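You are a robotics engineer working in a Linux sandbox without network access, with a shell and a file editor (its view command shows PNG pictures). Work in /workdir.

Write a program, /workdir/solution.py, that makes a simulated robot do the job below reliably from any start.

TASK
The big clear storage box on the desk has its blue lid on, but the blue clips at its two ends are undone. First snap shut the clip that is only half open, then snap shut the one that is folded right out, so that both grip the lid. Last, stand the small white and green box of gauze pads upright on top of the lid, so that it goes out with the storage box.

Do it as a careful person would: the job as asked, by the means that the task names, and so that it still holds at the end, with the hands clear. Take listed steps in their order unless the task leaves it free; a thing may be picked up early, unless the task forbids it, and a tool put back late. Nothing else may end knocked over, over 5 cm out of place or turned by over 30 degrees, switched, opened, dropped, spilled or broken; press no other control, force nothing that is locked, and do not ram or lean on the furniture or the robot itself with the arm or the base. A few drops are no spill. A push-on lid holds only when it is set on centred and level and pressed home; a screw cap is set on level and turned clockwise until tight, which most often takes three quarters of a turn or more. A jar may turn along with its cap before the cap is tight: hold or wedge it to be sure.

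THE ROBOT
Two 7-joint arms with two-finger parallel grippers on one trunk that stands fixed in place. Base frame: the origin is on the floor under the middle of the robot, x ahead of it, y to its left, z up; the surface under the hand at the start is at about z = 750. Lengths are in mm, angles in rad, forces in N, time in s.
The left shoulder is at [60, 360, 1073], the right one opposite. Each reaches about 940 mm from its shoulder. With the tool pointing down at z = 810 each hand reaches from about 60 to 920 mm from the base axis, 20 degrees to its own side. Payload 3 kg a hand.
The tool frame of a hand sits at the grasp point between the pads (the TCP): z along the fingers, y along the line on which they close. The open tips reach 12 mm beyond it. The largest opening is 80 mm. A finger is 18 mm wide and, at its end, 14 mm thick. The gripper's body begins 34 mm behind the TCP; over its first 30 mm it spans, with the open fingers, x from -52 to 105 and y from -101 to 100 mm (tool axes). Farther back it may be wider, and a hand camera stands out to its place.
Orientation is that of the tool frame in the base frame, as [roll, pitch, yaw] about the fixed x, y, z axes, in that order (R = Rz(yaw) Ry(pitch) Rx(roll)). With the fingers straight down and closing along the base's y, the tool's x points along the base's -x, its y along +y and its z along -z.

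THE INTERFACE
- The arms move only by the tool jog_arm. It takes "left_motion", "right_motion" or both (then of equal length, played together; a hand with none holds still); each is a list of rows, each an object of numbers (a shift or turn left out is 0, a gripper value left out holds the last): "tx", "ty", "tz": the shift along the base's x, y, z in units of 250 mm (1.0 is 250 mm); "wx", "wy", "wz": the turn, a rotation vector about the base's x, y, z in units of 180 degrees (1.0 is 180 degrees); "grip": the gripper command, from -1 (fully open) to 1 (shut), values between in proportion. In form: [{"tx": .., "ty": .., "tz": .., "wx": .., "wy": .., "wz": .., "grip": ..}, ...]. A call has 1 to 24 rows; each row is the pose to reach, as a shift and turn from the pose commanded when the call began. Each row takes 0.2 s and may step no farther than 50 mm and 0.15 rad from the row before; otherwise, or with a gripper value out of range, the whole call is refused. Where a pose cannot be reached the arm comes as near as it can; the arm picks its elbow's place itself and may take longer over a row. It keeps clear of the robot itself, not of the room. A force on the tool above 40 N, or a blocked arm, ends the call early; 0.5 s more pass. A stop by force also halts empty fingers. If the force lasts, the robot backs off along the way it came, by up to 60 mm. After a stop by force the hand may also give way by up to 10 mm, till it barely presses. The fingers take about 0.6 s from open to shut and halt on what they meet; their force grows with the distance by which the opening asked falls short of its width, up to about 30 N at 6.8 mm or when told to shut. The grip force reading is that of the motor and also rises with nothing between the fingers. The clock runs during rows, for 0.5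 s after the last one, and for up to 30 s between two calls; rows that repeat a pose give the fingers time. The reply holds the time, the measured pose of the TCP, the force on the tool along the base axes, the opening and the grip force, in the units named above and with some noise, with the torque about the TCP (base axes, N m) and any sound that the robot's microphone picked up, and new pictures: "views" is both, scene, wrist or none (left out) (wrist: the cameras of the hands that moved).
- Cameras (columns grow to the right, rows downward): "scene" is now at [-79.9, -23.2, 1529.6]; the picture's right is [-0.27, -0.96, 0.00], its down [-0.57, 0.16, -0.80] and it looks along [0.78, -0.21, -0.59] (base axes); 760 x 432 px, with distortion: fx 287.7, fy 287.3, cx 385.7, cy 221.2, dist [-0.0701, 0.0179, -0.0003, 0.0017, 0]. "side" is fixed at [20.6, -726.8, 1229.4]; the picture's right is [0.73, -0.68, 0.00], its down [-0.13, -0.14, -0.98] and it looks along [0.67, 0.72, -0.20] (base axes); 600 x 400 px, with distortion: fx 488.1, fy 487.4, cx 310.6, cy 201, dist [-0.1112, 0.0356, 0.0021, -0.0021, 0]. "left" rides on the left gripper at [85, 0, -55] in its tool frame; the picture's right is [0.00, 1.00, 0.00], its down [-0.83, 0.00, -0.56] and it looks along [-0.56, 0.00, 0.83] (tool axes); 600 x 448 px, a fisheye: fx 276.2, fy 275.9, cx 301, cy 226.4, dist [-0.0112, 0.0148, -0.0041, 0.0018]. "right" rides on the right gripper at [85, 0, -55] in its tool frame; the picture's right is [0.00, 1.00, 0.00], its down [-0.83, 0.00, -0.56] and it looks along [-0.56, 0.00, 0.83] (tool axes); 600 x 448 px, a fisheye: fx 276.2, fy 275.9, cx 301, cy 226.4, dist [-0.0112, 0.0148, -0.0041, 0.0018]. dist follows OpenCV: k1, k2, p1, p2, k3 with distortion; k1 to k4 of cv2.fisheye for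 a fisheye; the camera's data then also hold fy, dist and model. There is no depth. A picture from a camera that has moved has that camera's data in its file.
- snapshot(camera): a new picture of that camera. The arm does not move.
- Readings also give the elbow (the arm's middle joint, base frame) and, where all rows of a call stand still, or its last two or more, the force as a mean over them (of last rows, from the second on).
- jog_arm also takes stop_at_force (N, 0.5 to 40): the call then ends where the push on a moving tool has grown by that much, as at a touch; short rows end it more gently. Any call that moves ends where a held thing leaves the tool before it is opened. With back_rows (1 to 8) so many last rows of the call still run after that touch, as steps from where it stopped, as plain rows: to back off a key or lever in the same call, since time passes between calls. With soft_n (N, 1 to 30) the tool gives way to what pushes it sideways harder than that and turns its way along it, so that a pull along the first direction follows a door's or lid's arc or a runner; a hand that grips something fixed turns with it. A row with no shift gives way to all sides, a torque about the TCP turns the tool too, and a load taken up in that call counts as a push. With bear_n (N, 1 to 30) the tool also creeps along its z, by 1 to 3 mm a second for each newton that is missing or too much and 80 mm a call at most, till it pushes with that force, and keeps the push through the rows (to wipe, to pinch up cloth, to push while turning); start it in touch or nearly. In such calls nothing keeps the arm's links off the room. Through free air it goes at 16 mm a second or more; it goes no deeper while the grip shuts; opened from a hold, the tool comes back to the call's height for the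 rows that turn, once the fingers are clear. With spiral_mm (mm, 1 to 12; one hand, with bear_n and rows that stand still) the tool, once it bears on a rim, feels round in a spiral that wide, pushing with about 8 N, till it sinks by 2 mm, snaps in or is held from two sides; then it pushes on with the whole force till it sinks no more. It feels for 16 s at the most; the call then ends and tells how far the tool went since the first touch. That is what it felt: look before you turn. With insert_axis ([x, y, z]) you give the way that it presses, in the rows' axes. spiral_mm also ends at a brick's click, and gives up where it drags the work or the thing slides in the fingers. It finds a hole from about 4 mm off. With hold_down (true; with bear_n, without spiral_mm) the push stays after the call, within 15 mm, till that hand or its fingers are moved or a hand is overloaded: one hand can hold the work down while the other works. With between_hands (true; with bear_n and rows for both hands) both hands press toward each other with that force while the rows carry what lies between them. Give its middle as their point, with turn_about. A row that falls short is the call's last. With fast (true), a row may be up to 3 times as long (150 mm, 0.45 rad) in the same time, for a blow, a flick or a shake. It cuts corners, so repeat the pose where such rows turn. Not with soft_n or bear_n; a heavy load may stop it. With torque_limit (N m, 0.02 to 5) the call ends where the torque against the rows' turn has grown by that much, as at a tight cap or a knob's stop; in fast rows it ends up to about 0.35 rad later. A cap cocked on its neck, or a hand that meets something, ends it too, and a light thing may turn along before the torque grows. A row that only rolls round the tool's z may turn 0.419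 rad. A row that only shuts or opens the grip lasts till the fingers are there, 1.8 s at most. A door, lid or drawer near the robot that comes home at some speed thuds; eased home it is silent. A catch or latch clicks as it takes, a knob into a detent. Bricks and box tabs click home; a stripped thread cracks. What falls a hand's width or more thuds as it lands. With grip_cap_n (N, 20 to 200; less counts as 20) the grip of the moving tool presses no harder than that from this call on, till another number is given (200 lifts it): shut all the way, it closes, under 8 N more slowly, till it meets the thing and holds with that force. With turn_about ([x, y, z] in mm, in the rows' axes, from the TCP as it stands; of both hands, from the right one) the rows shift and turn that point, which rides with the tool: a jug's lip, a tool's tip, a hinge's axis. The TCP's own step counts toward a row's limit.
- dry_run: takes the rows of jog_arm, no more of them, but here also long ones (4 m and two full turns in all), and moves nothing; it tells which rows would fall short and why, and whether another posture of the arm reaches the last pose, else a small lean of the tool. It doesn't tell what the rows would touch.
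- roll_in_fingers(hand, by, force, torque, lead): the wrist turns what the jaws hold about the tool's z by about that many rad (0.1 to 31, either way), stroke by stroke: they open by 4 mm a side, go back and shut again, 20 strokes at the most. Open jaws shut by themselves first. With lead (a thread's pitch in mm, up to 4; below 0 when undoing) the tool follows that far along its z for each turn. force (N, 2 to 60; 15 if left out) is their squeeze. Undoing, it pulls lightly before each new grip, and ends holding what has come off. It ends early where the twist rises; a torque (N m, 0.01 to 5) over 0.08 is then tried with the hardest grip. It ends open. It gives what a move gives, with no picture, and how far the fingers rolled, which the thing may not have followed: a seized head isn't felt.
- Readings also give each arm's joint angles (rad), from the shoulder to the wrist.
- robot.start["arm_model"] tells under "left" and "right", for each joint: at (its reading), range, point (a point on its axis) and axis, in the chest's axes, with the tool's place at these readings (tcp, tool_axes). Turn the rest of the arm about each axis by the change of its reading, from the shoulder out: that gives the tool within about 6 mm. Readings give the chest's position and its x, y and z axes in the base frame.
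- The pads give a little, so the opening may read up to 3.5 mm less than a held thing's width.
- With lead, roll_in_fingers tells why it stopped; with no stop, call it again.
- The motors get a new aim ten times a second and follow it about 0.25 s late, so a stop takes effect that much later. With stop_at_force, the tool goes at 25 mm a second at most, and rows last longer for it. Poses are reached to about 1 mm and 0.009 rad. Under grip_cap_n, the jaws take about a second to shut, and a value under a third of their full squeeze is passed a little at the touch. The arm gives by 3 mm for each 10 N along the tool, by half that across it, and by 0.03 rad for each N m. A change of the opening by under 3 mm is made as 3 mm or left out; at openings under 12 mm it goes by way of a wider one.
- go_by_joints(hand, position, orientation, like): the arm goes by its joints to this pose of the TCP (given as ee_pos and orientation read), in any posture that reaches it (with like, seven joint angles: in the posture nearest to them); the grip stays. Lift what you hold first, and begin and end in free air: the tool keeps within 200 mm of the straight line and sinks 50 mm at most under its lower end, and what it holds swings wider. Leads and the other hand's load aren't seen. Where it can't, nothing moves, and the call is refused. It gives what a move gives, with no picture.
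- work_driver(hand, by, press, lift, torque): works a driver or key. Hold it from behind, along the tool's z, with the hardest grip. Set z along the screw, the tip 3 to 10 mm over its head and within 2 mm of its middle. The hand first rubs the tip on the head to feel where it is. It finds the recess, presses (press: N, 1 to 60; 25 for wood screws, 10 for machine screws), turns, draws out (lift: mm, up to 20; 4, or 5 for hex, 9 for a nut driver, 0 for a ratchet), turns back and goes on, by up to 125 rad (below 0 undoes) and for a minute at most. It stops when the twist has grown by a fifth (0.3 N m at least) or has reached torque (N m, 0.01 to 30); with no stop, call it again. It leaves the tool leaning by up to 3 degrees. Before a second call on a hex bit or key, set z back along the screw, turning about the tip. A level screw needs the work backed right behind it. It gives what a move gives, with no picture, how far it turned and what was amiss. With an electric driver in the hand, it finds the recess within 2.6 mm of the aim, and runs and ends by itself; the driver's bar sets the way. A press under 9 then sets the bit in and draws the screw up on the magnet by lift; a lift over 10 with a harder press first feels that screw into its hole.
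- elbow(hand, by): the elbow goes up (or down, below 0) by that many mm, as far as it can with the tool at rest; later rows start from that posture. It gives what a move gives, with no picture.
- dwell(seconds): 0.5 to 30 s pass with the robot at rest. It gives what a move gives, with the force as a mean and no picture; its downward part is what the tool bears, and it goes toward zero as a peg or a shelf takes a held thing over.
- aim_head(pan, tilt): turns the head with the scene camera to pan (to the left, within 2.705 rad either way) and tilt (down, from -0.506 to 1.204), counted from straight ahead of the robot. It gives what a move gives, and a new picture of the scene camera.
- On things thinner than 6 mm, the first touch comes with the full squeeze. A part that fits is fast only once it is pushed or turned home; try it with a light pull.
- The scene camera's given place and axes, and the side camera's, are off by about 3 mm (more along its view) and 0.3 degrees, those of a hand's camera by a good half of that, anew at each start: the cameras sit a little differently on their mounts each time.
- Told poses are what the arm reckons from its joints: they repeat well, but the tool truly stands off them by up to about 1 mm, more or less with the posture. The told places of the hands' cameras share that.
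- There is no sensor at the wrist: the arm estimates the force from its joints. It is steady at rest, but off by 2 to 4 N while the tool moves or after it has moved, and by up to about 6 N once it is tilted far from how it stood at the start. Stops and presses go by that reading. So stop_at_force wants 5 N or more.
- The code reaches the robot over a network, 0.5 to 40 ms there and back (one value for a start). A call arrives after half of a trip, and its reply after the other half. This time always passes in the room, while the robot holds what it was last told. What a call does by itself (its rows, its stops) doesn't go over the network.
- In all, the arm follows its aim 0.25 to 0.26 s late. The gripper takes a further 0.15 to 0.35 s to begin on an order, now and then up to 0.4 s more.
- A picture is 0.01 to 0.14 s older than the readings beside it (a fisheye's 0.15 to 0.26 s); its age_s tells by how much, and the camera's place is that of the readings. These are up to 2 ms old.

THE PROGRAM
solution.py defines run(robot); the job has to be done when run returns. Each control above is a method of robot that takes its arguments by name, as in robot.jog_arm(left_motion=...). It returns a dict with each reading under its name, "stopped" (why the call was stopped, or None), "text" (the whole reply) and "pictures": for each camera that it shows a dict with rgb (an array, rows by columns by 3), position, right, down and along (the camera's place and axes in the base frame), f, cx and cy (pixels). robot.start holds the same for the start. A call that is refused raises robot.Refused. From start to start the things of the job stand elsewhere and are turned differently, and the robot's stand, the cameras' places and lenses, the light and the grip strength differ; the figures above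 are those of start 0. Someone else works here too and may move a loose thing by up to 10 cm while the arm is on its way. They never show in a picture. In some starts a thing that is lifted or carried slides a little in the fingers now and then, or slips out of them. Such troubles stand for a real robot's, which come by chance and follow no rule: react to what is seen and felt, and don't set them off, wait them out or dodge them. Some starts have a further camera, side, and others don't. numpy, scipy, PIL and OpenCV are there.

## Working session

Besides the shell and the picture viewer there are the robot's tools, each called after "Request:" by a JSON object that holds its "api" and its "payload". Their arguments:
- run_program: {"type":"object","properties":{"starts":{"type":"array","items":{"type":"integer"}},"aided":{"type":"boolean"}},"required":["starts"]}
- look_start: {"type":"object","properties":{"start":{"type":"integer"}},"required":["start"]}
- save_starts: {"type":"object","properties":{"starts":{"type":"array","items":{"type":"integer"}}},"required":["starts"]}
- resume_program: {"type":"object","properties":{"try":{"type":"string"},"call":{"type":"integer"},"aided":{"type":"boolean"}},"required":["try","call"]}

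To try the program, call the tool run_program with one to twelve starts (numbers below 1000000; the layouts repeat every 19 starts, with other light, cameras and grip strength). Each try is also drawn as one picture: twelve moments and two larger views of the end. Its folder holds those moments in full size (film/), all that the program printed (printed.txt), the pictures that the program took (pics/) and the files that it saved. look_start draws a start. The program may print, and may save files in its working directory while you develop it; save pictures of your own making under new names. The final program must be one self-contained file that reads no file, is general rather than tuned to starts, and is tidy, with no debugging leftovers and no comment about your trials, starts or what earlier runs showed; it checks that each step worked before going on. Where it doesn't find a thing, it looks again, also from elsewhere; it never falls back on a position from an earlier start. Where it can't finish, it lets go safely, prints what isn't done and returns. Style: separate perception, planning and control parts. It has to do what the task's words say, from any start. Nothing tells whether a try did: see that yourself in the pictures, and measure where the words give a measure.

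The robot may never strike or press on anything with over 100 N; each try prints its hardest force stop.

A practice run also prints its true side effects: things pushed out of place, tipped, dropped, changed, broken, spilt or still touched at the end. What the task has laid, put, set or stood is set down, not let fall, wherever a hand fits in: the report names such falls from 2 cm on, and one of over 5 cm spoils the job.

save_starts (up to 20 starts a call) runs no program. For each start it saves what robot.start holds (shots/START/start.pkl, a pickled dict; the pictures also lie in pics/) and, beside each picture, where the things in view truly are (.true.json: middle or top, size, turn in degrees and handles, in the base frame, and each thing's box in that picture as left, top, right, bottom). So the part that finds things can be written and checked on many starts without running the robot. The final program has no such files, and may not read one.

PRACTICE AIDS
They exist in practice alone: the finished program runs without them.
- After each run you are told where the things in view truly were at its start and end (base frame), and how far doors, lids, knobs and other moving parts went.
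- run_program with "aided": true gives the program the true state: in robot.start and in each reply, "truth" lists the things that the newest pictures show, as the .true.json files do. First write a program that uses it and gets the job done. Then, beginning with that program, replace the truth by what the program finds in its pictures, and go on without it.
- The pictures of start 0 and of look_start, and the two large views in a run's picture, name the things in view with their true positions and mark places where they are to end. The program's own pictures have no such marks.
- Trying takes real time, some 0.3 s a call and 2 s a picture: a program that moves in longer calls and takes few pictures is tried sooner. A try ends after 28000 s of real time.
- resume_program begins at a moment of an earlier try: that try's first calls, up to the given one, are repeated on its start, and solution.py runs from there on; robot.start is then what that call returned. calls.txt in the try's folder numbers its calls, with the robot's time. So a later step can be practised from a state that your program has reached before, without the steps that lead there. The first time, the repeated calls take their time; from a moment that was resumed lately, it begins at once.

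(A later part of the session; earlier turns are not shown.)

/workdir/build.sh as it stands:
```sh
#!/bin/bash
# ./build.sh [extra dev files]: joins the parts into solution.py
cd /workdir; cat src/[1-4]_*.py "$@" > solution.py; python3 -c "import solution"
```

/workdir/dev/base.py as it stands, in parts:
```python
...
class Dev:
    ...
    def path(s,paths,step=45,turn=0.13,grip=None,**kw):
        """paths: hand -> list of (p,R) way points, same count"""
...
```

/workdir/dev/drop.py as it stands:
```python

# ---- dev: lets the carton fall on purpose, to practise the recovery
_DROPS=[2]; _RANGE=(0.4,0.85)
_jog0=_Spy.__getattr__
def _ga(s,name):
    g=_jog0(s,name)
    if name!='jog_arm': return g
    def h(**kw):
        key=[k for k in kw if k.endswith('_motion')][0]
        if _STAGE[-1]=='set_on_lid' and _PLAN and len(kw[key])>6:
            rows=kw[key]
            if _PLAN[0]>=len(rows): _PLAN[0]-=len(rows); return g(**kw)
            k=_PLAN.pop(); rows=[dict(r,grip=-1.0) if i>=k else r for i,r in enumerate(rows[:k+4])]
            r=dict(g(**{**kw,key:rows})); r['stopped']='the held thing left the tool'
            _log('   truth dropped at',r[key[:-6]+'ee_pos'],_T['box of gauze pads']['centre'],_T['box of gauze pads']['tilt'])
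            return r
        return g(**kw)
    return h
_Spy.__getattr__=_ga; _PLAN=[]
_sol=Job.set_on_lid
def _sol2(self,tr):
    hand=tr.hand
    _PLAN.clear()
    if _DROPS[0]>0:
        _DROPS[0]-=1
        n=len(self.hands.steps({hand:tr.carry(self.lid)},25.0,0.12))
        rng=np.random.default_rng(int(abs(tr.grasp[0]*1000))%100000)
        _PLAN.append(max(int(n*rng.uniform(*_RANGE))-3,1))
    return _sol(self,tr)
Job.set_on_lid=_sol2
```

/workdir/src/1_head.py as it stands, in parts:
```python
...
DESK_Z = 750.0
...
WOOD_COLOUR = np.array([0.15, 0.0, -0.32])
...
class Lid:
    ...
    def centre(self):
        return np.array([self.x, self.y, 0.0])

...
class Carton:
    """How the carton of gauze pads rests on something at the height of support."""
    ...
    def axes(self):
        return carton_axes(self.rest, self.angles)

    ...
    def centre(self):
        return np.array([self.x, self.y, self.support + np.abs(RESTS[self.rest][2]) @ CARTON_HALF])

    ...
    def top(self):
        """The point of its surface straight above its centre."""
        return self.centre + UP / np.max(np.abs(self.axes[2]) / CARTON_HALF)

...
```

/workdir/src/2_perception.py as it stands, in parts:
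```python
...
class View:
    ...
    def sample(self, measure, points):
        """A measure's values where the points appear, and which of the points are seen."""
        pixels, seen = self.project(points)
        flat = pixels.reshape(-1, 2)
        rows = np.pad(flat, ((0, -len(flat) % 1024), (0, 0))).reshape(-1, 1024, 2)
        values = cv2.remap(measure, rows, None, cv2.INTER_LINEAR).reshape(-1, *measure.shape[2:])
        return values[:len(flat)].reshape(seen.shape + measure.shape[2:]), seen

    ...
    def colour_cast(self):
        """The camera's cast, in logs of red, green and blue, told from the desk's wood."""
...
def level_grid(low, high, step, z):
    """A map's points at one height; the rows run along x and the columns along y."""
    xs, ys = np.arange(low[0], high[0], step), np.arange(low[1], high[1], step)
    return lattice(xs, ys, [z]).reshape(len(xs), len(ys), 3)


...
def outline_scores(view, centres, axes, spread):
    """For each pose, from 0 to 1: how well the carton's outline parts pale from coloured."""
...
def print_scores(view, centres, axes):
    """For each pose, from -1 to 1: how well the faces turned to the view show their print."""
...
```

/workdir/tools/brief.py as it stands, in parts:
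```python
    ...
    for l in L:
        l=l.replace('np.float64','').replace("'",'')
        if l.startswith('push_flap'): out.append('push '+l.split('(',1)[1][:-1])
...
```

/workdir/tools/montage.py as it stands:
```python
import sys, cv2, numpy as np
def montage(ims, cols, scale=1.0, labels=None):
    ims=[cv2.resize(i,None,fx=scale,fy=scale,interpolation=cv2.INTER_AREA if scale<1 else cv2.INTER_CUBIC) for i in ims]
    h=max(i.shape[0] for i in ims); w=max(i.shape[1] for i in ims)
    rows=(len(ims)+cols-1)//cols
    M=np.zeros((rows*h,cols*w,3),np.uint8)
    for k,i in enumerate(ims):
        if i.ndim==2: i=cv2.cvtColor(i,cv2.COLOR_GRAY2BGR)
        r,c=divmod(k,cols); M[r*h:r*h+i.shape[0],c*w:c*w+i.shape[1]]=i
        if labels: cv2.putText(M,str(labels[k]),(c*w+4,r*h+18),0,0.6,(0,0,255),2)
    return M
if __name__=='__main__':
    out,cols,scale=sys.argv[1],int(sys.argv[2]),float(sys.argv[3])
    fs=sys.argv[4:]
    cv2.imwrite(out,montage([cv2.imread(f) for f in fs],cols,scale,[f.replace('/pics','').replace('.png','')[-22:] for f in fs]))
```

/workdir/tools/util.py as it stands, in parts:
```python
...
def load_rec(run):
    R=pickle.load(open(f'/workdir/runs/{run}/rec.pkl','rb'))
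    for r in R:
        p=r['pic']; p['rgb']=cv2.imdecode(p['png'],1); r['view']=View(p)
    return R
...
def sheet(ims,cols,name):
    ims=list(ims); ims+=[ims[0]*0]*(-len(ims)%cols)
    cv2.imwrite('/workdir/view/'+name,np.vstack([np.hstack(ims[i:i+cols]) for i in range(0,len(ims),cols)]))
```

```bash
cd /workdir && grep -v "cartons\|look_closely" runs/021_start35/log.txt | sed 's/np.float64//g' | cut -c1-230 | head -60
```

```text
locate_lid call 3 ('lid err', [2.2, 1.7, 0.0], 'clips', -0.0, -0.0)
locate_carton call 15 ('face 750 (685 268 -1) err [0.8, -0.0, 0.0] 0', ('lid err', [2.2, 1.7, 0.0], 'clips', -0.0, -0.0))
choose_transfer call 15 (None, None)
   truth change 21 drag_clear box of gauze pads [717.0, 391.0, 763.0] 180.0 90
drag_clear call 22 ('face 750 (685 268 -1) err [-30.8, -123.4, 0.0] -1', '->', 'foot 750 (742 430 0) err [25.0, 39.2, 39.5] 0', [-90.0, -30.0], [717.0, 391.0, 763.0])
locate_carton call 28 ('face 750 (718 392 -1) err [0.6, 0.7, 0.0] -1', ('lid err', [2.2, 1.7, 0.0], 'clips', -0.0, -0.0))
choose_transfer call 29 ('left', (72, 0, [0.0, 0.0, 3.0], [-91.0, 0.0, -91.0, 0.0]))
   refit 1 face 750 (718 390 0) err [0.6, -0.8, 0.0] 0 1.77
   refit 3 face 750 (718 391 0) err [0.6, -0.3, 0.0] 0 1.70
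take call 35 ('face 750 (718 391 0) err [-2.4, -1.3, 0.0] 0', 70.1)
   truth change 36 set_on_lid box of gauze pads [699.0, 298.0, 997.0] -180.0 90
   truth change 37 set_on_lid box of gauze pads [634.0, -27.0, 996.0] 179.0 90
   truth change 38 lower box of gauze pads [634.0, -28.0, 968.0] 179.0 90
   call 38 t 162.4 left [634.5, -27.6, 978.2] [0.9, -0.4, 0.0] 70.1 stopped in row 2 (left hand): the force on the tool changed by []
   call 39 t 163.4 left [634.5, -27.7, 978.2] [0.8, -0.6, 0.3] 70.1 stopped in row 1 (left hand): the force on the tool changed by []
lower call 39 (True, 'dz 7.2', [[634.0, -28.0, 968.0], 90])
set_on_lid call 41 True
locate_carton call 47 ('face 955 (634 -28 -1) err [0.5, 0.2, 0.0] -1', ('lid err', [2.2, 1.7, 0.0], 'clips', -0.0, -0.0))
choose_transfer call 49 ('right', (72, 0, [0.0, 0.0, 4.9], [89.0, -15.0, -128.0, 75.0]))
   refit 1 face 955 (634 -29 0) err [-0.0, -1.3, 0.0] 0 1.71
   refit 3 face 955 (634 -28 -1) err [0.5, -0.3, 0.0] -1 1.77
take call 55 ('face 955 (634 -28 -1) err [-0.5, -0.3, 0.0] 0', 70.5)
   truth change 56 set_on_lid box of gauze pads [630.0, -28.0, 1042.0] 80.0 49
   call 58 t 206.5 right [631.5, -30.6, 1007.5] [0.4, 1.8, 1.8] 70.5 stopped in row 2 (right hand): the force on the tool changed b []
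lower call 58 (True, 'dz 0.0', [[635.0, -27.0, 1008.0], 0])
set_on_lid call 60 True
locate_carton call 67 ('foot 955 (634 -29 141) err [-0.7, 2.0, -0.5] -1', ('lid err', [2.2, 1.7, 0.0], 'clips', -0.0, -0.0))
```

View /workdir/runs/021_start35/film.png

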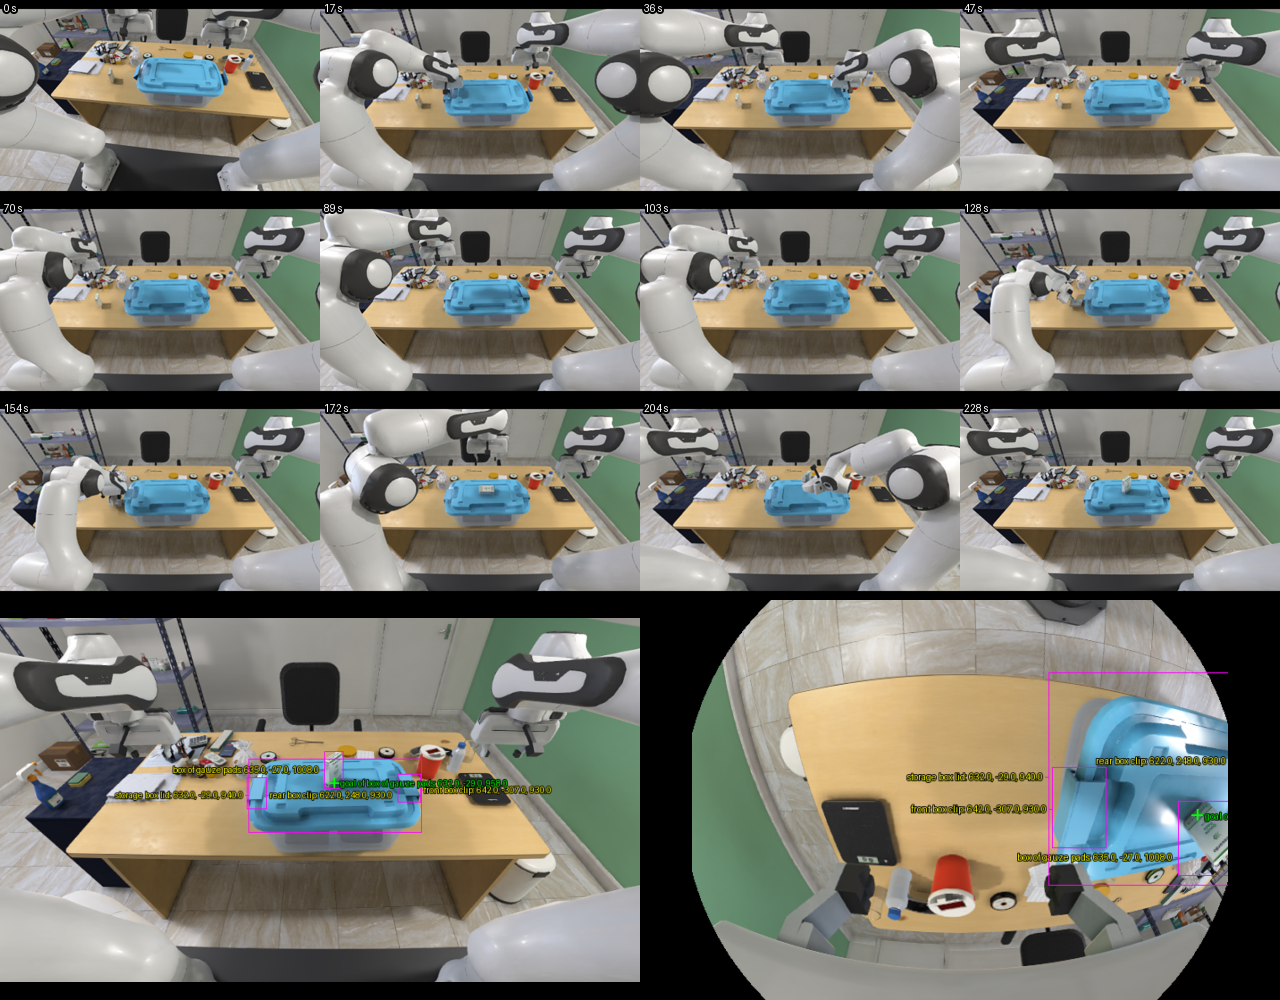

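```bash
cd /workdir && ./build.sh dev/hook.py dev/drop.py
```

```text
(no output)
```

Request:
{"api": "run_program", "payload": {"starts": [39,40,42,43,44,45,46,47,48,49], "aided": true}}

```text
start 39: the program ran to its end; ended at 197 s after 117 calls; force stops 0; side effects: gauze box was dropped, not set down; picture: runs/022_start39/film.png
truly, at the start (base frame, mm): rear box clip middle [630.0, 197.0, 927.0], turned to 42.0 degrees (shut 0.0, open 80.0); front box clip middle [630.0, -408.0, 913.0], turned to 80.0 degrees (shut 0.0, open 80.0); box of gauze pads middle [592.0, 453.0, 802.0], turned 6.0 degrees; storage box lid middle [630.0, -100.0, 940.0], turned -180.0 degrees; storage box middle [630.0, -100.0, 837.0], turned -180.0 degrees; folded hand towel middle [630.0, -200.0, 782.0], turned -180.0 degrees
truly, at the end (base frame, mm): rear box clip middle [630.0, 178.0, 930.0], turned to -0.0 degrees (shut 0.0, open 80.0); front box clip middle [630.0, -377.0, 930.0], turned to 0.0 degrees (shut 0.0, open 80.0); box of gauze pads middle [629.0, -103.0, 1008.0], turned -52.0 degrees; storage box lid middle [630.0, -100.0, 940.0], turned -180.0 degrees; sharps bin flap middle [872.0, -564.0, 898.0], turned to 150.0 degrees (shut 0.0, open 150.0)
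truly, parts that move: rear box clip turns from 0 (shut) to 80 (open) degrees: 42 at the start, -0 to 42 on the way, -0 at the end; front box clip turns from 0 (shut) to 80 (open) degrees: 80 at the start, 0 to 80 on the way, 0 at the end; sharps bin flap turns from 0 (shut) to 150 (open) degrees: 150 at the start, 150 to 150 on the way, 150 at the end; kitchen scale tare button slides from 0 (shut) to 2 (open) mm: -0 at the start, -0 to -0 on the way, -0 at the end; sticky roll turns from 0 (shut) to 360 (open) degrees: -0 at the start, -0 to -0 on the way, -0 at the end; left mouse button slides from 0 (shut) to 1 (open) mm: -0 at the start, -0 to -0 on the way, -0 at the end
Done: both clips are shut and the gauze box stands on the lid.

start 40: the program ran to its end; ended at 295 s after 202 calls; force stops 0; side effects: gauze box was dropped, not set down; picture: runs/022_start40/film.png
truly, at the start (base frame, mm): rear box clip middle [630.0, 297.0, 927.0], turned to 42.0 degrees (shut 0.0, open 80.0); front box clip middle [630.0, -308.0, 913.0], turned to 80.0 degrees (shut 0.0, open 80.0); box of gauze pads middle [595.0, 579.0, 802.0], turned 160.0 degrees; storage box lid middle [630.0, 0.0, 940.0], turned -180.0 degrees
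truly, at the end (base frame, mm): rear box clip middle [630.0, 277.0, 930.0], turned to -0.0 degrees (shut 0.0, open 80.0); front box clip middle [630.0, -277.0, 930.0], turned to -0.0 degrees (shut 0.0, open 80.0); box of gauze pads middle [631.0, 0.0, 1008.0], turned 72.0 degrees; storage box lid middle [630.0, 0.0, 940.0], turned -180.0 degrees; sharps bin flap middle [872.0, -464.0, 898.0], turned to 150.0 degrees (shut 0.0, open 150.0)
truly, parts that move: rear box clip turns from 0 (shut) to 80 (open) degrees: 42 at the start, -0 to 42 on the way, -0 at the end; front box clip turns from 0 (shut) to 80 (open) degrees: 80 at the start, -0 to 80 on the way, -0 at the end; sharps bin flap turns from 0 (shut) to 150 (open) degrees: 150 at the start, 150 to 150 on the way, 150 at the end; kitchen scale tare button slides from 0 (shut) to 2 (open) mm: -0 at the start, -0 to -0 on the way, -0 at the end; sticky roll turns from 0 (shut) to 360 (open) degrees: -0 at the start, -0 to -0 on the way, -0 at the end; left mouse button slides from 0 (shut) to 1 (open) mm: -0 at the start, -0 to -0 on the way, -0 at the end
Done: both clips are shut and the gauze box stands on the lid.

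start 42: the program ran to its end; ended at 191 s after 126 calls; force stops 0; side effects: gauze box was dropped, not set down; picture: runs/022_start42/film.png
truly, at the start (base frame, mm): rear box clip middle [630.0, 247.0, 927.0], turned to 42.0 degrees (shut 0.0, open 80.0); front box clip middle [630.0, -358.0, 913.0], turned to 80.0 degrees (shut 0.0, open 80.0); box of gauze pads middle [562.0, 448.0, 802.0], turned -161.0 degrees; storage box lid middle [630.0, -50.0, 940.0], turned -180.0 degrees; folded hand towel middle [630.0, -150.0, 782.0], turned 180.0 degrees; storage box middle [630.0, -50.0, 837.0], turned -180.0 degrees; sharps bin flap middle [872.0, -514.0, 898.0], turned to 150.0 degrees (shut 0.0, open 150.0)
truly, at the end (base frame, mm): rear box clip middle [630.0, 227.0, 930.0], turned to -0.0 degrees (shut 0.0, open 80.0); front box clip middle [630.0, -327.0, 930.0], turned to -0.0 degrees (shut 0.0, open 80.0); box of gauze pads middle [628.0, -52.0, 1008.0], turned -160.0 degrees; storage box lid middle [630.0, -50.0, 940.0], turned -180.0 degrees; sharps bin flap middle [872.0, -514.0, 898.0], turned to 150.0 degrees (shut 0.0, open 150.0)
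truly, parts that move: rear box clip turns from 0 (shut) to 80 (open) degrees: 42 at the start, -0 to 42 on the way, -0 at the end; front box clip turns from 0 (shut) to 80 (open) degrees: 80 at the start, -0 to 80 on the way, -0 at the end; sharps bin flap turns from 0 (shut) to 150 (open) degrees: 150 at the start, 150 to 150 on the way, 150 at the end; kitchen scale tare button slides from 0 (shut) to 2 (open) mm: -0 at the start, -0 to -0 on the way, -0 at the end
Done: both clips are shut and the gauze box stands on the lid.

start 43: the program ran to its end; ended at 227 s after 134 calls; force stops 2, the hardest at 40 N; side effects: none; picture: runs/022_start43/film.png
truly, at the start (base frame, mm): rear box clip middle [680.0, 247.0, 927.0], turned to 42.0 degrees (shut 0.0, open 80.0); front box clip middle [680.0, -358.0, 913.0], turned to 80.0 degrees (shut 0.0, open 80.0); box of gauze pads middle [603.0, 505.0, 802.0], turned 3.0 degrees; storage box lid middle [680.0, -50.0, 940.0], turned -180.0 degrees
truly, at the end (base frame, mm): rear box clip middle [680.0, 227.0, 930.0], turned to -0.0 degrees (shut 0.0, open 80.0); front box clip middle [680.0, -327.0, 930.0], turned to -0.0 degrees (shut 0.0, open 80.0); box of gauze pads middle [678.0, -52.0, 1008.0], turned 128.0 degrees; storage box lid middle [680.0, -50.0, 940.0], turned 180.0 degrees
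truly, parts that move: rear box clip turns from 0 (shut) to 80 (open) degrees: 42 at the start, -0 to 42 on the way, -0 at the end; front box clip turns from 0 (shut) to 80 (open) degrees: 80 at the start, 0 to 80 on the way, -0 at the end; sharps bin flap turns from 0 (shut) to 150 (open) degrees: 150 at the start, 150 to 150 on the way, 150 at the end; kitchen scale tare button slides from 0 (shut) to 2 (open) mm: -0 at the start, -0 to -0 on the way, -0 at the end
Done: both clips are shut and the gauze box stands on the lid.

start 44: the program ran to its end; ended at 304 s after 185 calls; force stops 0; side effects: none; picture: runs/022_start44/film.png
truly, at the start (base frame, mm): rear box clip middle [638.0, 335.0, 927.0], turned to 42.0 degrees (shut 0.0, open 80.0); front box clip middle [602.0, -269.0, 913.0], turned to 80.0 degrees (shut 0.0, open 80.0); box of gauze pads middle [568.0, 455.0, 802.0], turned -20.0 degrees; storage box lid middle [620.0, 39.0, 940.0], turned 177.0 degrees; storage box middle [620.0, 39.0, 837.0], turned 177.0 degrees; folded hand towel middle [614.0, -61.0, 782.0], turned 177.0 degrees
truly, at the end (base frame, mm): rear box clip middle [637.0, 316.0, 930.0], turned to -0.0 degrees (shut 0.0, open 80.0); front box clip middle [603.0, -238.0, 930.0], turned to -0.0 degrees (shut 0.0, open 80.0); box of gauze pads middle [617.0, 39.0, 1008.0], turned 38.0 degrees; storage box lid middle [620.0, 39.0, 940.0], turned 177.0 degrees; sharps bin flap middle [872.0, -464.0, 898.0], turned to 150.0 degrees (shut 0.0, open 150.0)
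truly, parts that move: rear box clip turns from 0 (shut) to 80 (open) degrees: 42 at the start, -0 to 42 on the way, -0 at the end; front box clip turns from 0 (shut) to 80 (open) degrees: 80 at the start, 0 to 80 on the way, -0 at the end; sharps bin flap turns from 0 (shut) to 150 (open) degrees: 150 at the start, 150 to 150 on the way, 150 at the end
Done: both clips are shut and the gauze box stands on the lid.

start 45: the program ran to its end; ended at 247 s after 213 calls; force stops 0; side effects: gauze box was dropped, not set down; picture: runs/022_start45/film.png
truly, at the start (base frame, mm): rear box clip middle [502.0, 359.0, 927.0], turned to 42.0 degrees (shut 0.0, open 80.0); front box clip middle [696.0, -214.0, 913.0], turned to 80.0 degrees (shut 0.0, open 80.0); box of gauze pads middle [529.0, 615.0, 802.0], turned 21.0 degrees; storage box lid middle [597.0, 78.0, 940.0], turned -161.0 degrees
truly, at the end (base frame, mm): rear box clip middle [508.0, 341.0, 930.0], turned to -0.0 degrees (shut 0.0, open 80.0); front box clip middle [686.0, -184.0, 930.0], turned to -0.0 degrees (shut 0.0, open 80.0); box of gauze pads middle [598.0, 77.0, 1008.0], turned 38.0 degrees; storage box lid middle [597.0, 78.0, 940.0], turned -161.0 degrees; sharps bin flap middle [872.0, -514.0, 898.0], turned to 150.0 degrees (shut 0.0, open 150.0)
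truly, parts that move: rear box clip turns from 0 (shut) to 80 (open) degrees: 42 at the start, -0 to 42 on the way, -0 at the end; front box clip turns from 0 (shut) to 80 (open) degrees: 80 at the start, -0 to 80 on the way, -0 at the end; sharps bin flap turns from 0 (shut) to 150 (open) degrees: 150 at the start, 150 to 150 on the way, 150 at the end; sticky roll turns from 0 (shut) to 360 (open) degrees: -0 at the start, -0 to -0 on the way, -0 at the end; left mouse button slides from 0 (shut) to 1 (open) mm: -0 at the start, -0 to -0 on the way, -0 at the end
Done: both clips are shut and the gauze box stands on the lid.

start 46: the program ran to its end; ended at 268 s after 157 calls; force stops 0; side effects: none; picture: runs/022_start46/film.png
truly, at the start (base frame, mm): rear box clip middle [630.0, 197.0, 927.0], turned to 42.0 degrees (shut 0.0, open 80.0); front box clip middle [630.0, -408.0, 913.0], turned to 80.0 degrees (shut 0.0, open 80.0); box of gauze pads middle [611.0, 427.0, 802.0], turned 44.0 degrees; storage box lid middle [630.0, -100.0, 940.0], turned -180.0 degrees
truly, at the end (base frame, mm): rear box clip middle [630.0, 177.0, 930.0], turned to -0.0 degrees (shut 0.0, open 80.0); front box clip middle [630.0, -377.0, 930.0], turned to -0.0 degrees (shut 0.0, open 80.0); box of gauze pads middle [632.0, -102.0, 1008.0], turned -51.0 degrees; storage box lid middle [630.0, -100.0, 940.0], turned -180.0 degrees; sharps bin flap middle [872.0, -564.0, 898.0], turned to 150.0 degrees (shut 0.0, open 150.0)
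truly, parts that move: rear box clip turns from 0 (shut) to 80 (open) degrees: 42 at the start, -0 to 42 on the way, -0 at the end; front box clip turns from 0 (shut) to 80 (open) degrees: 80 at the start, -0 to 80 on the way, -0 at the end; sharps bin flap turns from 0 (shut) to 150 (open) degrees: 150 at the start, 150 to 150 on the way, 150 at the end; kitchen scale tare button slides from 0 (shut) to 2 (open) mm: -0 at the start, -0 to -0 on the way, -0 at the end; sticky roll turns from 0 (shut) to 360 (open) degrees: -0 at the start, -0 to -0 on the way, -0 at the end
Done: both clips are shut and the gauze box stands on the lid.

start 47: the program ran to its end; ended at 195 s after 121 calls; force stops 0; side effects: gauze box was dropped, not set down; picture: runs/022_start47/film.png
truly, at the start (base frame, mm): rear box clip middle [539.0, 334.0, 927.0], turned to 42.0 degrees (shut 0.0, open 80.0); front box clip middle [676.0, -255.0, 913.0], turned to 80.0 degrees (shut 0.0, open 80.0); box of gauze pads middle [612.0, 624.0, 802.0], turned -30.0 degrees; storage box lid middle [606.0, 45.0, 940.0], turned -167.0 degrees; storage box middle [606.0, 45.0, 837.0], turned -167.0 degrees; folded hand towel middle [629.0, -52.0, 782.0], turned -167.0 degrees; folded hand towel middle [583.0, 142.0, 782.0], turned -167.0 degrees
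truly, at the end (base frame, mm): rear box clip middle [543.0, 315.0, 930.0], turned to -0.0 degrees (shut 0.0, open 80.0); front box clip middle [669.0, -225.0, 930.0], turned to -0.0 degrees (shut 0.0, open 80.0); box of gauze pads middle [608.0, 44.0, 1008.0], turned 39.0 degrees; storage box lid middle [606.0, 45.0, 940.0], turned -167.0 degrees; sharps bin flap middle [872.0, -464.0, 898.0], turned to 150.0 degrees (shut 0.0, open 150.0)
truly, parts that move: rear box clip turns from 0 (shut) to 80 (open) degrees: 42 at the start, -0 to 42 on the way, -0 at the end; front box clip turns from 0 (shut) to 80 (open) degrees: 80 at the start, -0 to 80 on the way, -0 at the end; sharps bin flap turns from 0 (shut) to 150 (open) degrees: 150 at the start, 150 to 150 on the way, 150 at the end; sticky roll turns from 0 (shut) to 360 (open) degrees: -0 at the start, -0 to -0 on the way, -0 at the end
Done: both clips are shut and the gauze box stands on the lid.

start 48: the program ran to its end; ended at 227 s after 139 calls; force stops 0; side effects: none; picture: runs/022_start48/film.png
truly, at the start (base frame, mm): rear box clip middle [555.0, 217.0, 927.0], turned to 42.0 degrees (shut 0.0, open 80.0); front box clip middle [547.0, -388.0, 913.0], turned to 80.0 degrees (shut 0.0, open 80.0); box of gauze pads middle [425.0, 438.0, 802.0], turned 63.0 degrees; storage box lid middle [551.0, -80.0, 940.0], turned 179.0 degrees; folded hand towel middle [552.0, 20.0, 782.0], turned 179.0 degrees; folded hand towel middle [550.0, -180.0, 782.0], turned 179.0 degrees; storage box middle [551.0, -80.0, 837.0], turned 179.0 degrees
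truly, at the end (base frame, mm): rear box clip middle [555.0, 197.0, 930.0], turned to -0.0 degrees (shut 0.0, open 80.0); front box clip middle [547.0, -357.0, 930.0], turned to -0.0 degrees (shut 0.0, open 80.0); box of gauze pads middle [552.0, -83.0, 1008.0], turned 39.0 degrees; storage box lid middle [551.0, -80.0, 940.0], turned 179.0 degrees; sharps bin flap middle [822.0, -564.0, 898.0], turned to 150.0 degrees (shut 0.0, open 150.0)
truly, parts that move: rear box clip turns from 0 (shut) to 80 (open) degrees: 42 at the start, -0 to 42 on the way, -0 at the end; front box clip turns from 0 (shut) to 80 (open) degrees: 80 at the start, -0 to 80 on the way, -0 at the end; sharps bin flap turns from 0 (shut) to 150 (open) degrees: 150 at the start, 150 to 150 on the way, 150 at the end
Done: both clips are shut and the gauze box stands on the lid.

start 49: the program ran to its end; ended at 229 s after 128 calls; force stops 1, the hardest at 40 N; side effects: none; picture: runs/022_start49/film.png
truly, at the start (base frame, mm): rear box clip middle [530.0, 224.0, 927.0], turned to 42.0 degrees (shut 0.0, open 80.0); front box clip middle [616.0, -375.0, 913.0], turned to 80.0 degrees (shut 0.0, open 80.0); box of gauze pads middle [605.0, 301.0, 802.0], turned 85.0 degrees; storage box lid middle [572.0, -70.0, 940.0], turned -172.0 degrees; storage box middle [572.0, -70.0, 837.0], turned -172.0 degrees
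truly, at the end (base frame, mm): rear box clip middle [532.0, 204.0, 930.0], turned to -0.0 degrees (shut 0.0, open 80.0); front box clip middle [612.0, -345.0, 930.0], turned to -0.0 degrees (shut 0.0, open 80.0); box of gauze pads middle [572.0, -70.0, 1008.0], turned -128.0 degrees; storage box lid middle [572.0, -70.0, 940.0], turned -172.0 degrees; sharps bin flap middle [822.0, -564.0, 898.0], turned to 150.0 degrees (shut 0.0, open 150.0)
truly, parts that move: rear box clip turns from 0 (shut) to 80 (open) degrees: 42 at the start, 0 to 42 on the way, -0 at the end; front box clip turns from 0 (shut) to 80 (open) degrees: 80 at the start, -0 to 80 on the way, -0 at the end; sharps bin flap turns from 0 (shut) to 150 (open) degrees: 150 at the start, 150 to 150 on the way, 150 at the end
Done: both clips are shut and the gauze box stands on the lid.
```

```bash
cd /workdir && python3 tools/brief.py 022 c | grep -v "^ *$" | cut -c1-330 | grep -v "call [0-9]* t \|truth change\|set_on_lid call" | head -90
```

```text
== 022_start39
C fo1.52/si0.71 | C fo1.50/he0.64 | left, (26, 0, [0, 0, 28.5], [6, 0, 6, 0])) | 
  !!    truth dropped at [596.1, 382.4, 1071] [696, 458, 786] 90
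 | C si0.95/si0.64 | C si1.16/si1.01 | left, (26, 0, [0, 0, 25.2], [-171, -15, 128, 75])) | 
  !!    truth dropped at [661.4, 234.9, 1070.3] [628, 322, 786] 90
 | C si1.06/si1.01 | C si1.07/si0.95 | left, (26, 0, [0, 0, 25.2], [-59, -15, 128, 75])) | 
 | lowerTrue, dz -0.4, [[629, -103, 1008], 0]) | C fo1.60/he0.64
== 022_start40
C fo1.45/he0.77 | C fo1.57/he0.57 | left, (26, 0, [0, 0, 28.5], [-21, 0, -21, 0])) | 
  !!    truth dropped at [606.5, 409.3, 1071] [605, 431, 802] 0
 | C fo1.51/he0.59 | left, (26, 0, [0, 0, 28.5], [-20, 0, -20, 0])) | 
  !!    truth dropped at [613, 334.7, 1070.8] [710, 323, 786] 90
 | C si0.90/si0.79 | C si1.07/si0.99 | None, None) | 
  !! drag_clear call 96 (side 750 (712 322 343) err [3.3, -47.9, 23] 87, ->, foot 750 (715 486 0) err [-8.2, 117.4, 39.5] -76, [-90, -30], [723, 369, 763])
 | C fa1.57/fa1.13 | C fa1.72/fa1.25 | None, None) | 
  !! drag_clear call 115 (face 750 (723 369 76) err [-96.3, -0.2, 0] 3, ->, foot 750 (717 498 0) err [-30.3, 35.6, 39.5] -73, [-90, 0], [747, 462, 763])
 | C fa1.56/fa1.19 | left, (72, 0, [0, 0, 3], [-18, 0, -18, 0])) | 
 | lowerTrue, dz 6.7, [[628, 0, 968], 90]) | C fa1.72/fa1.31 | right, (72, 0, [0, 0, 4.9], [162, -15, 162, 75])) | 
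 | lowerTrue, dz 0.6, [[631, 0, 1008], 0]) | 
 | C fo0.28/he0.28 | 
  !!    truth free fit side 938 (608 -50 56) err [-54.2, -8.6, -33.5] -16 [-21.6, 19.7] 0.41
 | C fo1.46/he0.74
== 022_start42
C fo1.60/si0.80 | C fo1.63/he0.69 | left, (26, 0, [0, 0, 28.5], [19, 0, 19, 0])) | 
  !!    truth dropped at [576.3, 328.1, 1071.1] [580, 321, 802] 0
 | C fo1.55/he0.67 | left, (72, 0, [0, 0, 30], [-71, -7, -71, -7])) | 
  !!    truth dropped at [580.9, 295.7, 1072] [576, 319, 803] 0
 | C fo1.53/he0.63 | left, (72, 0, [0, 0, 30], [-71, -7, -71, -7])) | 
 | lowerFalse, dz 36.4, [[622, -56, 1010], 5]) | 
 | C fo1.48/he0.77 | right, (26, 0, [0, 0, 28.5], [20, 0, 20, 0])) | 
 | lowerTrue, dz 33, [[628, -52, 1008], 0]) | C fo1.43/he0.71
== 022_start43
 | C fo1.48/he0.70 | C fo1.57/fo0.77 | left, (26, 0, [0, 0, 28.5], [4, 0, 4, 0])) | 
 | C si0.85/si0.85 | C si1.25/si0.93 | left, (26, 0, [0, 0, 25.2], [2, -15, 128, 75])) | 
  !!    truth dropped at [564.9, 249.3, 1070.5] [498, 249, 786] 90
 | C si0.96/si0.87 | C si1.20/si0.99 | None, None) | 
  !! drag_clear call 107 (side 750 (500 250 215) err [168.1, 76.5, 0] -90, ->, foot 750 (565 389 0) err [-28.7, -20.2, 16.5] 55, [-30, -22.5], [594, 409, 786])
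 | C si1.29/si0.93 | left, (26, 0, [0, 0, 25.2], [35, -15, 128, 75])) | 
 | lowerTrue, dz -0.4, [[678, -52, 1008], 0]) | C fo1.30/he0.83
== 022_start44
C fo1.48/fa0.70 | C fo1.52/he0.70 | left, (26, 0, [-20, 0, 28.5], [-21, 0, -21, 0])) | 
  !!    truth dropped at [574.9, 241.7, 1071] [586, 312, 993] 0
 | C fo0.77/he0.76 | 
  !!    truth free fit foot 938 (586 312 159) err [-0.3, 0.1, -3] -0 [-0.6, 0] 1.43
 | C fo0.87/si0.60 | 
  !!    truth free fit foot 937 (586 311 158) err [-0.7, 0.6, -3.5] -1 [-0.6, 0] 1.32
 | left, (26, 0, [0, 0, 28.8], [-22, 0, -22, 0])) | 
  !!    truth dropped at [600.8, 187.7, 1071.6] [566, 197, 968] 90
 | C fa1.82/fa1.33 | left, (72, 0, [0, 0, 4.9], [67, -15, 128, 75])) | 
  !! take call 94 (None, 79.9)
 | C fa1.82/fa1.31 | left, (72, 0, [-10, -0, 4.9], [67, -15, 128, 75])) | 
  !! take call 105 (None, 79.9)
 | C fa1.83/fa1.33 | left, (72, 0, [-20, -0, 4.1], [67, -7, 128, 82])) | 
  !! take call 116 (None, 79.9)
 | C fa1.82/fa1.32 | left, (72, 0, [-20, 0, 4.9], [67, -15, 128, 75])) | 
  !! take call 127 (None, 79.9)
 | C fa1.83/fa1.31 | left, (72, 0, [-30, 0, 4.1], [67, -7, 128, 82])) | 
  !! take call 138 (None, 79.9)
 | C fa1.83/fa1.32 | left, (72, 0, [-10, -0, 5.5], [67, -22, 128, 67])) | 
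  !! take call 149 (None, 79.9)
 | C fa1.83/fa1.31 | left, (72, 0, [-30, 0, 4.9], [67, -15, 128, 75])) | 
  !! take call 160 (None, 79.9)
 | C fa1.83/fa1.32 | left, (72, 0, [30, -0, 5.9], [-113, 30, -52, -60])) | lowerTrue, dz 0.4, [[617, 39, 1008], 0]) | C fo1.34/he0.92
== 022_start45
C fo1.29/si0.73 | C fo1.57/he0.65 | left, (26, 0, [0, 0, 28.5], [22, 0, 22, 0])) | 
  !!    truth dropped at [547.6, 468.6, 1071] [540, 524, 803] 0
 | C fo1.53/he0.59 | left, (26, 0, [0, 0, 28.5], [22, 0, 22, 0])) | 
  !!    truth dropped at [549.1, 454.4, 1071.4] [647, 474, 763] 90
 | C fa1.51/fa1.19 | C fa1.71/fa1.25 | None, None) | 
  !! drag_clear call 105 (face 750 (647 473 85) err [-96.1, 16.7, 0] 1, ->, foot 750 (635 595 0) err [-36.7, 27.9, 39.5] -84, [-90, 0], [672, 567, 763])
 | C fa1.52/fa1.18 | left, (72, 0, [0, 0, 3], [-5, 0, -5, 0])) | 
 | lowerTrue, dz -0.2, [[598, 79, 968], 90]) | C fa1.72/fa1.33 | left, (72, 0, [40, -0, 5.5], [-5, 22, -52, -67])) | lowerTrue, dz 0.9, [[599, 77, 1008], 1]) | C fo1.47/he0.80
== 022_start46
C fo1.51/he0.76 | C fo1.51/he0.75 | left, (26, 0, [0, 0, 28.5], [44, 0, 44, 0])) | 
  !!    truth dropped at [621.2, 162.8, 1071.1] [642, 253, 786] 90
 | C si0.93/si0.91 | C si1.18/si1.01 | left, (26, 0, [-10, 0, 22.5], [-102, -15, 128, 75])) | 
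  !!    truth dropped at [635.4, 146.1, 1075.9] [616, 184, 977] 90
 | C he0.71/si0.56 | C fa0.17/fa0.14 | C fa0.79/si0.72 | C he0.86/he0.79 | C he0.70/he0.48 | C fa0.51/si0.50 | C si0.83/si0.80 | C si0.87/si0.58 | 
  !!    truth free fit side 944 (615 183 147) err [0.3, 1.1, 2.5] 34 [0.6, 1.3] 1.10
 | left, (26, 0, [0, 0, 26.3], [-33, -15, 128, 74])) | 
 | lowerTrue, dz 0.3, [[632, -102, 1009], 0]) | C fo1.56/he0.65
== 022_start47
C fo1.49/he0.95 | C fo1.52/he0.60 | left, (26, 0, [0, 0, 28.5], [-30, 0, -30, 0])) | 
  !!    truth dropped at [610.5, 502, 1070.8] [528, 616, 786] 90
 | C si1.13/si0.97 | C si1.11/si0.89 | left, (26, 0, [0, 0, 25.2], [-29, -15, 128, 75])) | 
  !!    truth dropped at [546.9, 450.3, 1070.7] [448, 454, 763] 90
 | C fa1.02/fa0.83 | C fa1.39/fa1.03 | left, (72, 0, [0, 0, 4.9], [19, -15, 128, 75])) | 
 | lowerTrue, dz -0.6, [[608, 44, 1008], 0]) | C fo1.39/he0.89
== 022_start48
C fo1.53/he0.74 | C fo1.47/he0.74 | left, (26, 0, [0, 0, 28.5], [-117, 0, -117, 0])) | 
```

```bash
cd /workdir && grep -v "cartons\|look_closely" runs/022_start44/log.txt | sed 's/np.float64//g' | cut -c1-200 | sed -n '24,36p'; echo; grep -v "cartons\|look_closely" runs/022_start42/log.txt | sed 's/np.float64//g' | cut -c1-220 | tail -22; python3 - <<'E'
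import sys; sys.path.insert(0,'/workdir/tools')
from util import *
R=load_rec('022_start44')
print([(r['n'],r['stage']) for r in R if 80<r['n']<96])
sheet([r['view'].rgb[...,::-1].astype(np.uint8) for r in R if 83<r['n']<96][-2:],2,'a.png')
E
```

```text
take call 80 ('foot 937 (587 311 159) err [-1.1, 0.4, -3.5] -0', 25.0)
   truth change 81 set_on_lid box of gauze pads [566.0, 197.0, 968.0] -23.0 90
   truth dropped at [600.8, 187.7, 1071.6] [566.0, 197.0, 968.0] 90
set_on_lid call 83 False
locate_carton call 89 ('face 955 (565 197 337) err [-0.7, -0.1, 0.0] 0', ('lid err', [-2.7, -0.2, -0.0], 'clips', -0.0, -0.0))
choose_transfer call 90 ('left', (72, 0, [0.0, 0.0, 4.9], [67.0, -15.0, 128.0, 75.0]))
   refit 1 face 955 (565 196 338) err [-0.3, -1.0, 0.0] 1 0.55
take call 94 (None, 79.9)
locate_carton call 100 ('face 955 (565 197 337) err [-1.1, 0.0, 0.0] 0', ('lid err', [-2.7, -0.2, -0.0], 'clips', -0.0, -0.0))
choose_transfer call 101 ('left', (72, 0, [-10.0, -0.0, 4.9], [67.0, -15.0, 128.0, 75.0]))
   refit 1 face 955 (566 196 337) err [-0.0, -1.2, 0.0] 0 0.33
take call 105 (None, 79.9)
locate_carton call 111 ('face 955 (565 197 337) err [-0.9, -0.1, 0.0] 0', ('lid err', [-2.7, -0.2, -0.0], 'clips', -0.0, -0.0))

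take call 79 ('foot 750 (578 320 19) err [0.0, 0.0, -0.5] 0', 70.5)
   call 80 t 108.6 left [580.9, 295.7, 1072.0] [0.9, 1.9, 0.2] 80.0  ['heard: thud']
   truth dropped at [580.9, 295.7, 1072.0] [576.0, 319.0, 803.0] 0
set_on_lid call 82 False
locate_carton call 88 ('foot 750 (574 318 19) err [-2.1, -0.8, 0.5] -1', ('lid err', [-3.4, -2.9, 0.0], 'clips', 0.0, -0.0))
choose_transfer call 89 ('left', (72, 0, [0.0, 0.0, 30.0], [-71.0, -7.0, -71.0, -7.0]))
   refit 1 foot 750 (574 321 19) err [-1.1, 2.1, 0.5] -1 1.58
   refit 3 foot 750 (574 319 20) err [-1.7, 0.2, 0.5] 0 1.51
take call 95 ('foot 750 (574 319 20) err [-0.8, -0.1, -0.5] 0', 70.5)
   call 98 t 141.6 left [626.8, -52.3, 1073.9] [0.8, 2.3, 4.2] 51.0 stopped in row 1 (left hand): the held thing left the tool; th []
lower call 98 (False, 'dz 36.4', [[622.0, -56.0, 1010.0], 5])
   truth change 99 set_on_lid box of gauze pads [614.0, -59.0, 1014.0] -160.0 12
set_on_lid call 100 False
locate_carton call 106 ('foot 955 (624 -56 20) err [-2.8, -0.3, -0.5] 0', ('lid err', [-3.4, -2.9, 0.0], 'clips', -0.0, -0.0))
choose_transfer call 108 ('right', (26, 0, [0.0, 0.0, 28.5], [20.0, 0.0, 20.0, 0.0]))
   refit 1 foot 955 (623 -57 19) err [-4.6, -0.8, -0.5] -1 1.40
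   refit 3 foot 955 (625 -56 20) err [-2.4, -0.5, -0.5] 0 1.40
take call 114 ('foot 955 (625 -56 20) err [-2.0, 0.5, -0.5] 0', 25.5)
   call 116 t 174.9 right [626.4, -53.5, 1069.0] [-0.7, -1.2, -0.7] 24.4 stopped in row 1 (right hand): the force on the tool changed b []
lower call 116 (True, 'dz 33.0', [[628.0, -52.0, 1008.0], 0])
set_on_lid call 118 True
locate_carton call 124 ('foot 955 (625 -55 20) err [-3.8, -1.4, -0.5] 0', ('lid err', [-3.4, -2.9, 0.0], 'clips', -0.0, -0.0))
[(86, 'look_closely'), (89, 'look_closely'), (94, 'take')]
```

View /workdir/view/a.png

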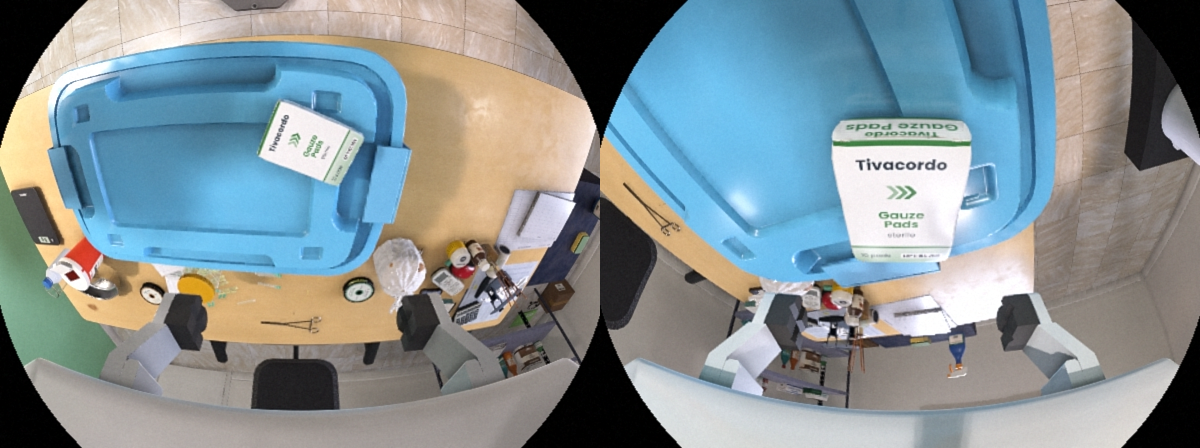

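```bash
cd /workdir && python3 - <<'E'
import sys; sys.path.insert(0,'/workdir/tools')
from util import *
R=load_rec('022_start44')
c=Carton(565.5,196.5,np.radians(337),'face',955)
for r in R:
    if r['n']>=57:
        v=r['view']; print(r['n'],r['stage'],v.colour_cast.round(2),end=' ')
        if 86<=r['n']<=170: print(outline_scores(v,c.centre[None],c.axes[None],2.5).round(2),print_scores(v,c.centre[None],c.axes[None]).round(2), v.sample(v.rgb,c.top[None]+[[0,0,0],[20,0,0]])[0].round()[1],end='')
        print()
E
```

```text
64 look_closely [0.02 0.   0.02] 
67 look_closely [0.01 0.   0.03] 
70 look_closely [0.02 0.   0.02] 
73 look_closely [0.01 0.   0.03] 
78 take [0.01 0.   0.03] 
86 look_closely [0.02 0.   0.03] [0.99] [0.75] [255. 254. 255.]
89 look_closely [0.01 0.   0.05] [1.] [0.88] [247. 242. 242.]
94 take [-0.08  0.    0.25] [-0.09] [0.71] [248. 245. 248.]
97 look_closely [0.02 0.   0.03] [0.99] [0.76] [255. 249. 253.]
100 look_closely [0.02 0.   0.04] [0.99] [0.86] [235. 230. 231.]
105 take [-0.11  0.    0.25] [-0.33] [0.69] [255. 255. 255.]
108 look_closely [0.02 0.   0.03] [0.99] [0.79] [252. 245. 247.]
111 look_closely [0.01 0.   0.04] [0.99] [0.85] [254. 254. 255.]
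116 take [-0.13  0.    0.25] [-0.31] [0.72] [253. 247. 250.]
119 look_closely [0.02 0.   0.03] [0.99] [0.76] [252. 252. 252.]
122 look_closely [0.01 0.   0.04] [0.99] [0.87] [253. 246. 247.]
127 take [-0.1   0.    0.25] [-0.24] [0.66] [237. 234. 239.]
130 look_closely [0.02 0.   0.03] [0.99] [0.78] [251. 246. 246.]
133 look_closely [0.01 0.   0.04] [0.99] [0.87] [241. 236. 237.]
138 take [-0.15  0.    0.25] [-0.36] [0.12] [255. 254. 254.]
141 look_closely [0.02 0.   0.03] [0.99] [0.78] [241. 235. 237.]
144 look_closely [0.01 0.   0.04] [0.99] [0.85] [253. 250. 251.]
149 take [-0.14  0.    0.25] [-0.36] [0.59] [255. 255. 255.]
152 look_closely [0.02 0.   0.03] [0.99] [0.77] [252. 253. 253.]
155 look_closely [0.01 0.   0.04] [0.99] [0.87] [240. 234. 236.]
160 take [-0.12  0.    0.25] [-0.29] [0.58] [254. 255. 254.]
163 look_closely [0.02 0.   0.03] [0.99] [0.79] [241. 236. 237.]
166 look_closely [0.01 0.   0.04] [0.99] [0.87] [251. 245. 246.]
171 take [-0.01  0.    0.12] 
180 look_closely [0.02 0.   0.04] 
183 look_closely [-0.    0.    0.05] 
```

```bash
cd /workdir && python3 - <<'E'
import sys; sys.path.insert(0,'/workdir/tools')
from util import *
def wood(v,clip=250):
    col,seen=v.sample(v.rgb,level_grid((380,-800),(820,800),12.0,DESK_Z))
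    m=col.max(-1); c=np.log(col[seen&(m>48)&(m<clip)]+12); c=c-c[:,1:2]
    k=c[:,2]-c[:,0]
    if np.sum(k<-0.1)<60: return np.full(3,np.nan),0
    w=k<=np.median(k[k<0.35]); return np.median(c[w],axis=0)-WOOD_COLOUR,w.sum()
for run in sorted(glob.glob('runs/022_*')+glob.glob('runs/012_*')):
    R=load_rec(run[5:]); out=run[5:]
    for cam in ('left','right'):
        E=[wood(r['view']) for r in R if r['cam']==cam]; C=np.array([e[0] for e in E]); k=C[:,2]-C[:,0]
        O=np.array([r['view'].colour_cast for r in R if r['cam']==cam]); o=O[:,2]-O[:,0]
        out+=' | first %.2f n%d med %.2f range %.2f %.2f (old %.2f %.2f)'%(k[0],E[0][1],np.nanmedian(k),np.nanmin(k),np.nanmax(k),o.min(),o.max())
    print(out)
E
```

```text
012_start16 | first 0.28 n729 med 0.22 range 0.21 0.28 (old 0.21 0.28) | first 0.03 n157 med -0.15 range -0.15 0.03 (old -0.15 -0.09)
012_start20 | first -0.06 n864 med -0.08 range -0.10 -0.04 (old -0.10 -0.04) | first 0.32 n163 med -0.03 range -0.05 0.32 (old -0.06 0.02)
012_start21 | first 0.01 n765 med -0.01 range -0.04 0.02 (old -0.04 0.02) | first -0.07 n636 med -0.07 range -0.08 -0.07 (old -0.07 -0.06)
012_start22 | first -0.02 n684 med -0.05 range -0.08 -0.02 (old -0.08 -0.02) | first -0.12 n853 med -0.13 range -0.13 -0.12 (old -0.13 -0.12)
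012_start23 | first -0.05 n352 med -0.06 range -0.08 -0.04 (old -0.07 0.00) | first -0.14 n692 med -0.14 range -0.15 -0.14 (old -0.15 -0.14)
012_start24 | first -0.03 n693 med -0.06 range -0.07 0.01 (old -0.07 0.01) | first -0.16 n504 med -0.17 range -0.17 -0.16 (old -0.17 -0.15)
012_start25 | first -0.12 n717 med -0.13 range -0.16 -0.11 (old -0.16 -0.11) | first -0.17 n879 med -0.18 range -0.18 -0.17 (old -0.18 -0.17)
012_start26 | first -0.05 n366 med -0.07 range -0.09 0.02 (old -0.09 -0.02) | first -0.03 n435 med -0.03 range -0.04 -0.03 (old -0.03 -0.02)
012_start27 | first -0.01 n852 med -0.02 range -0.04 0.01 (old -0.04 0.01) | first 0.01 n622 med -0.01 range -0.01 0.01 (old -0.01 0.01)
012_start28 | first 0.04 n471 med 0.02 range -0.03 0.09 (old -0.03 0.07) | first 0.07 n511 med 0.07 range 0.06 0.07 (old 0.06 0.08)
012_start29 | first 0.07 n846 med 0.05 range 0.02 0.07 (old 0.02 0.07) | first -0.02 n648 med -0.02 range -0.02 -0.02 (old -0.02 -0.01)
012_start30 | first 0.10 n821 med 0.07 range 0.04 0.10 (old 0.04 0.10) | first -0.01 n705 med -0.02 range -0.02 -0.01 (old -0.02 -0.01)
022_start39 | first -0.08 n834 med -0.11 range -0.14 -0.05 (old -0.14 -0.05) | first -0.01 n588 med -0.02 range -0.02 -0.01 (old -0.02 -0.00)
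022_start40 | first 0.01 n705 med -0.02 range -0.03 0.03 (old -0.03 0.03) | first 0.02 n697 med 0.01 range 0.01 0.12 (old 0.01 0.15)
022_start42 | first -0.02 n821 med -0.06 range -0.07 0.02 (old -0.07 0.02) | first -0.02 n468 med -0.02 range -0.04 0.09 (old -0.03 0.13)
022_start43 | first -0.03 n696 med -0.06 range -0.08 0.00 (old -0.08 0.00) | first -0.14 n573 med -0.15 range -0.16 -0.14 (old -0.16 -0.14)
022_start44 | first 0.03 n625 med 0.03 range -0.01 0.42 (old -0.01 0.40) | first -0.02 n760 med -0.04 range -0.04 -0.02 (old -0.04 -0.01)
022_start45 | first 0.08 n548 med 0.03 range 0.02 0.08 (old 0.02 0.09) | first 0.05 n536 med 0.04 range 0.04 0.05 (old 0.05 0.05)
022_start46 | first 0.07 n840 med 0.05 range 0.02 0.09 (old 0.02 0.09) | first 0.05 n566 med 0.04 range 0.03 0.54 (old 0.03 0.43)
022_start47 | first 0.01 n681 med -0.02 range -0.05 0.03 (old -0.05 0.03) | first 0.01 n593 med 0.00 range -0.00 0.01 (old -0.00 0.02)
022_start48 | first -0.09 n879 med -0.11 range -0.12 -0.07 (old -0.12 -0.06) | first -0.10 n372 med -0.10 range -0.11 -0.10 (old -0.10 -0.09)
022_start49 | first -0.07 n850 med -0.11 range -0.13 -0.07 (old -0.13 -0.07) | first -0.12 n655 med -0.12 range -0.13 -0.08 (old -0.13 0.00)
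```

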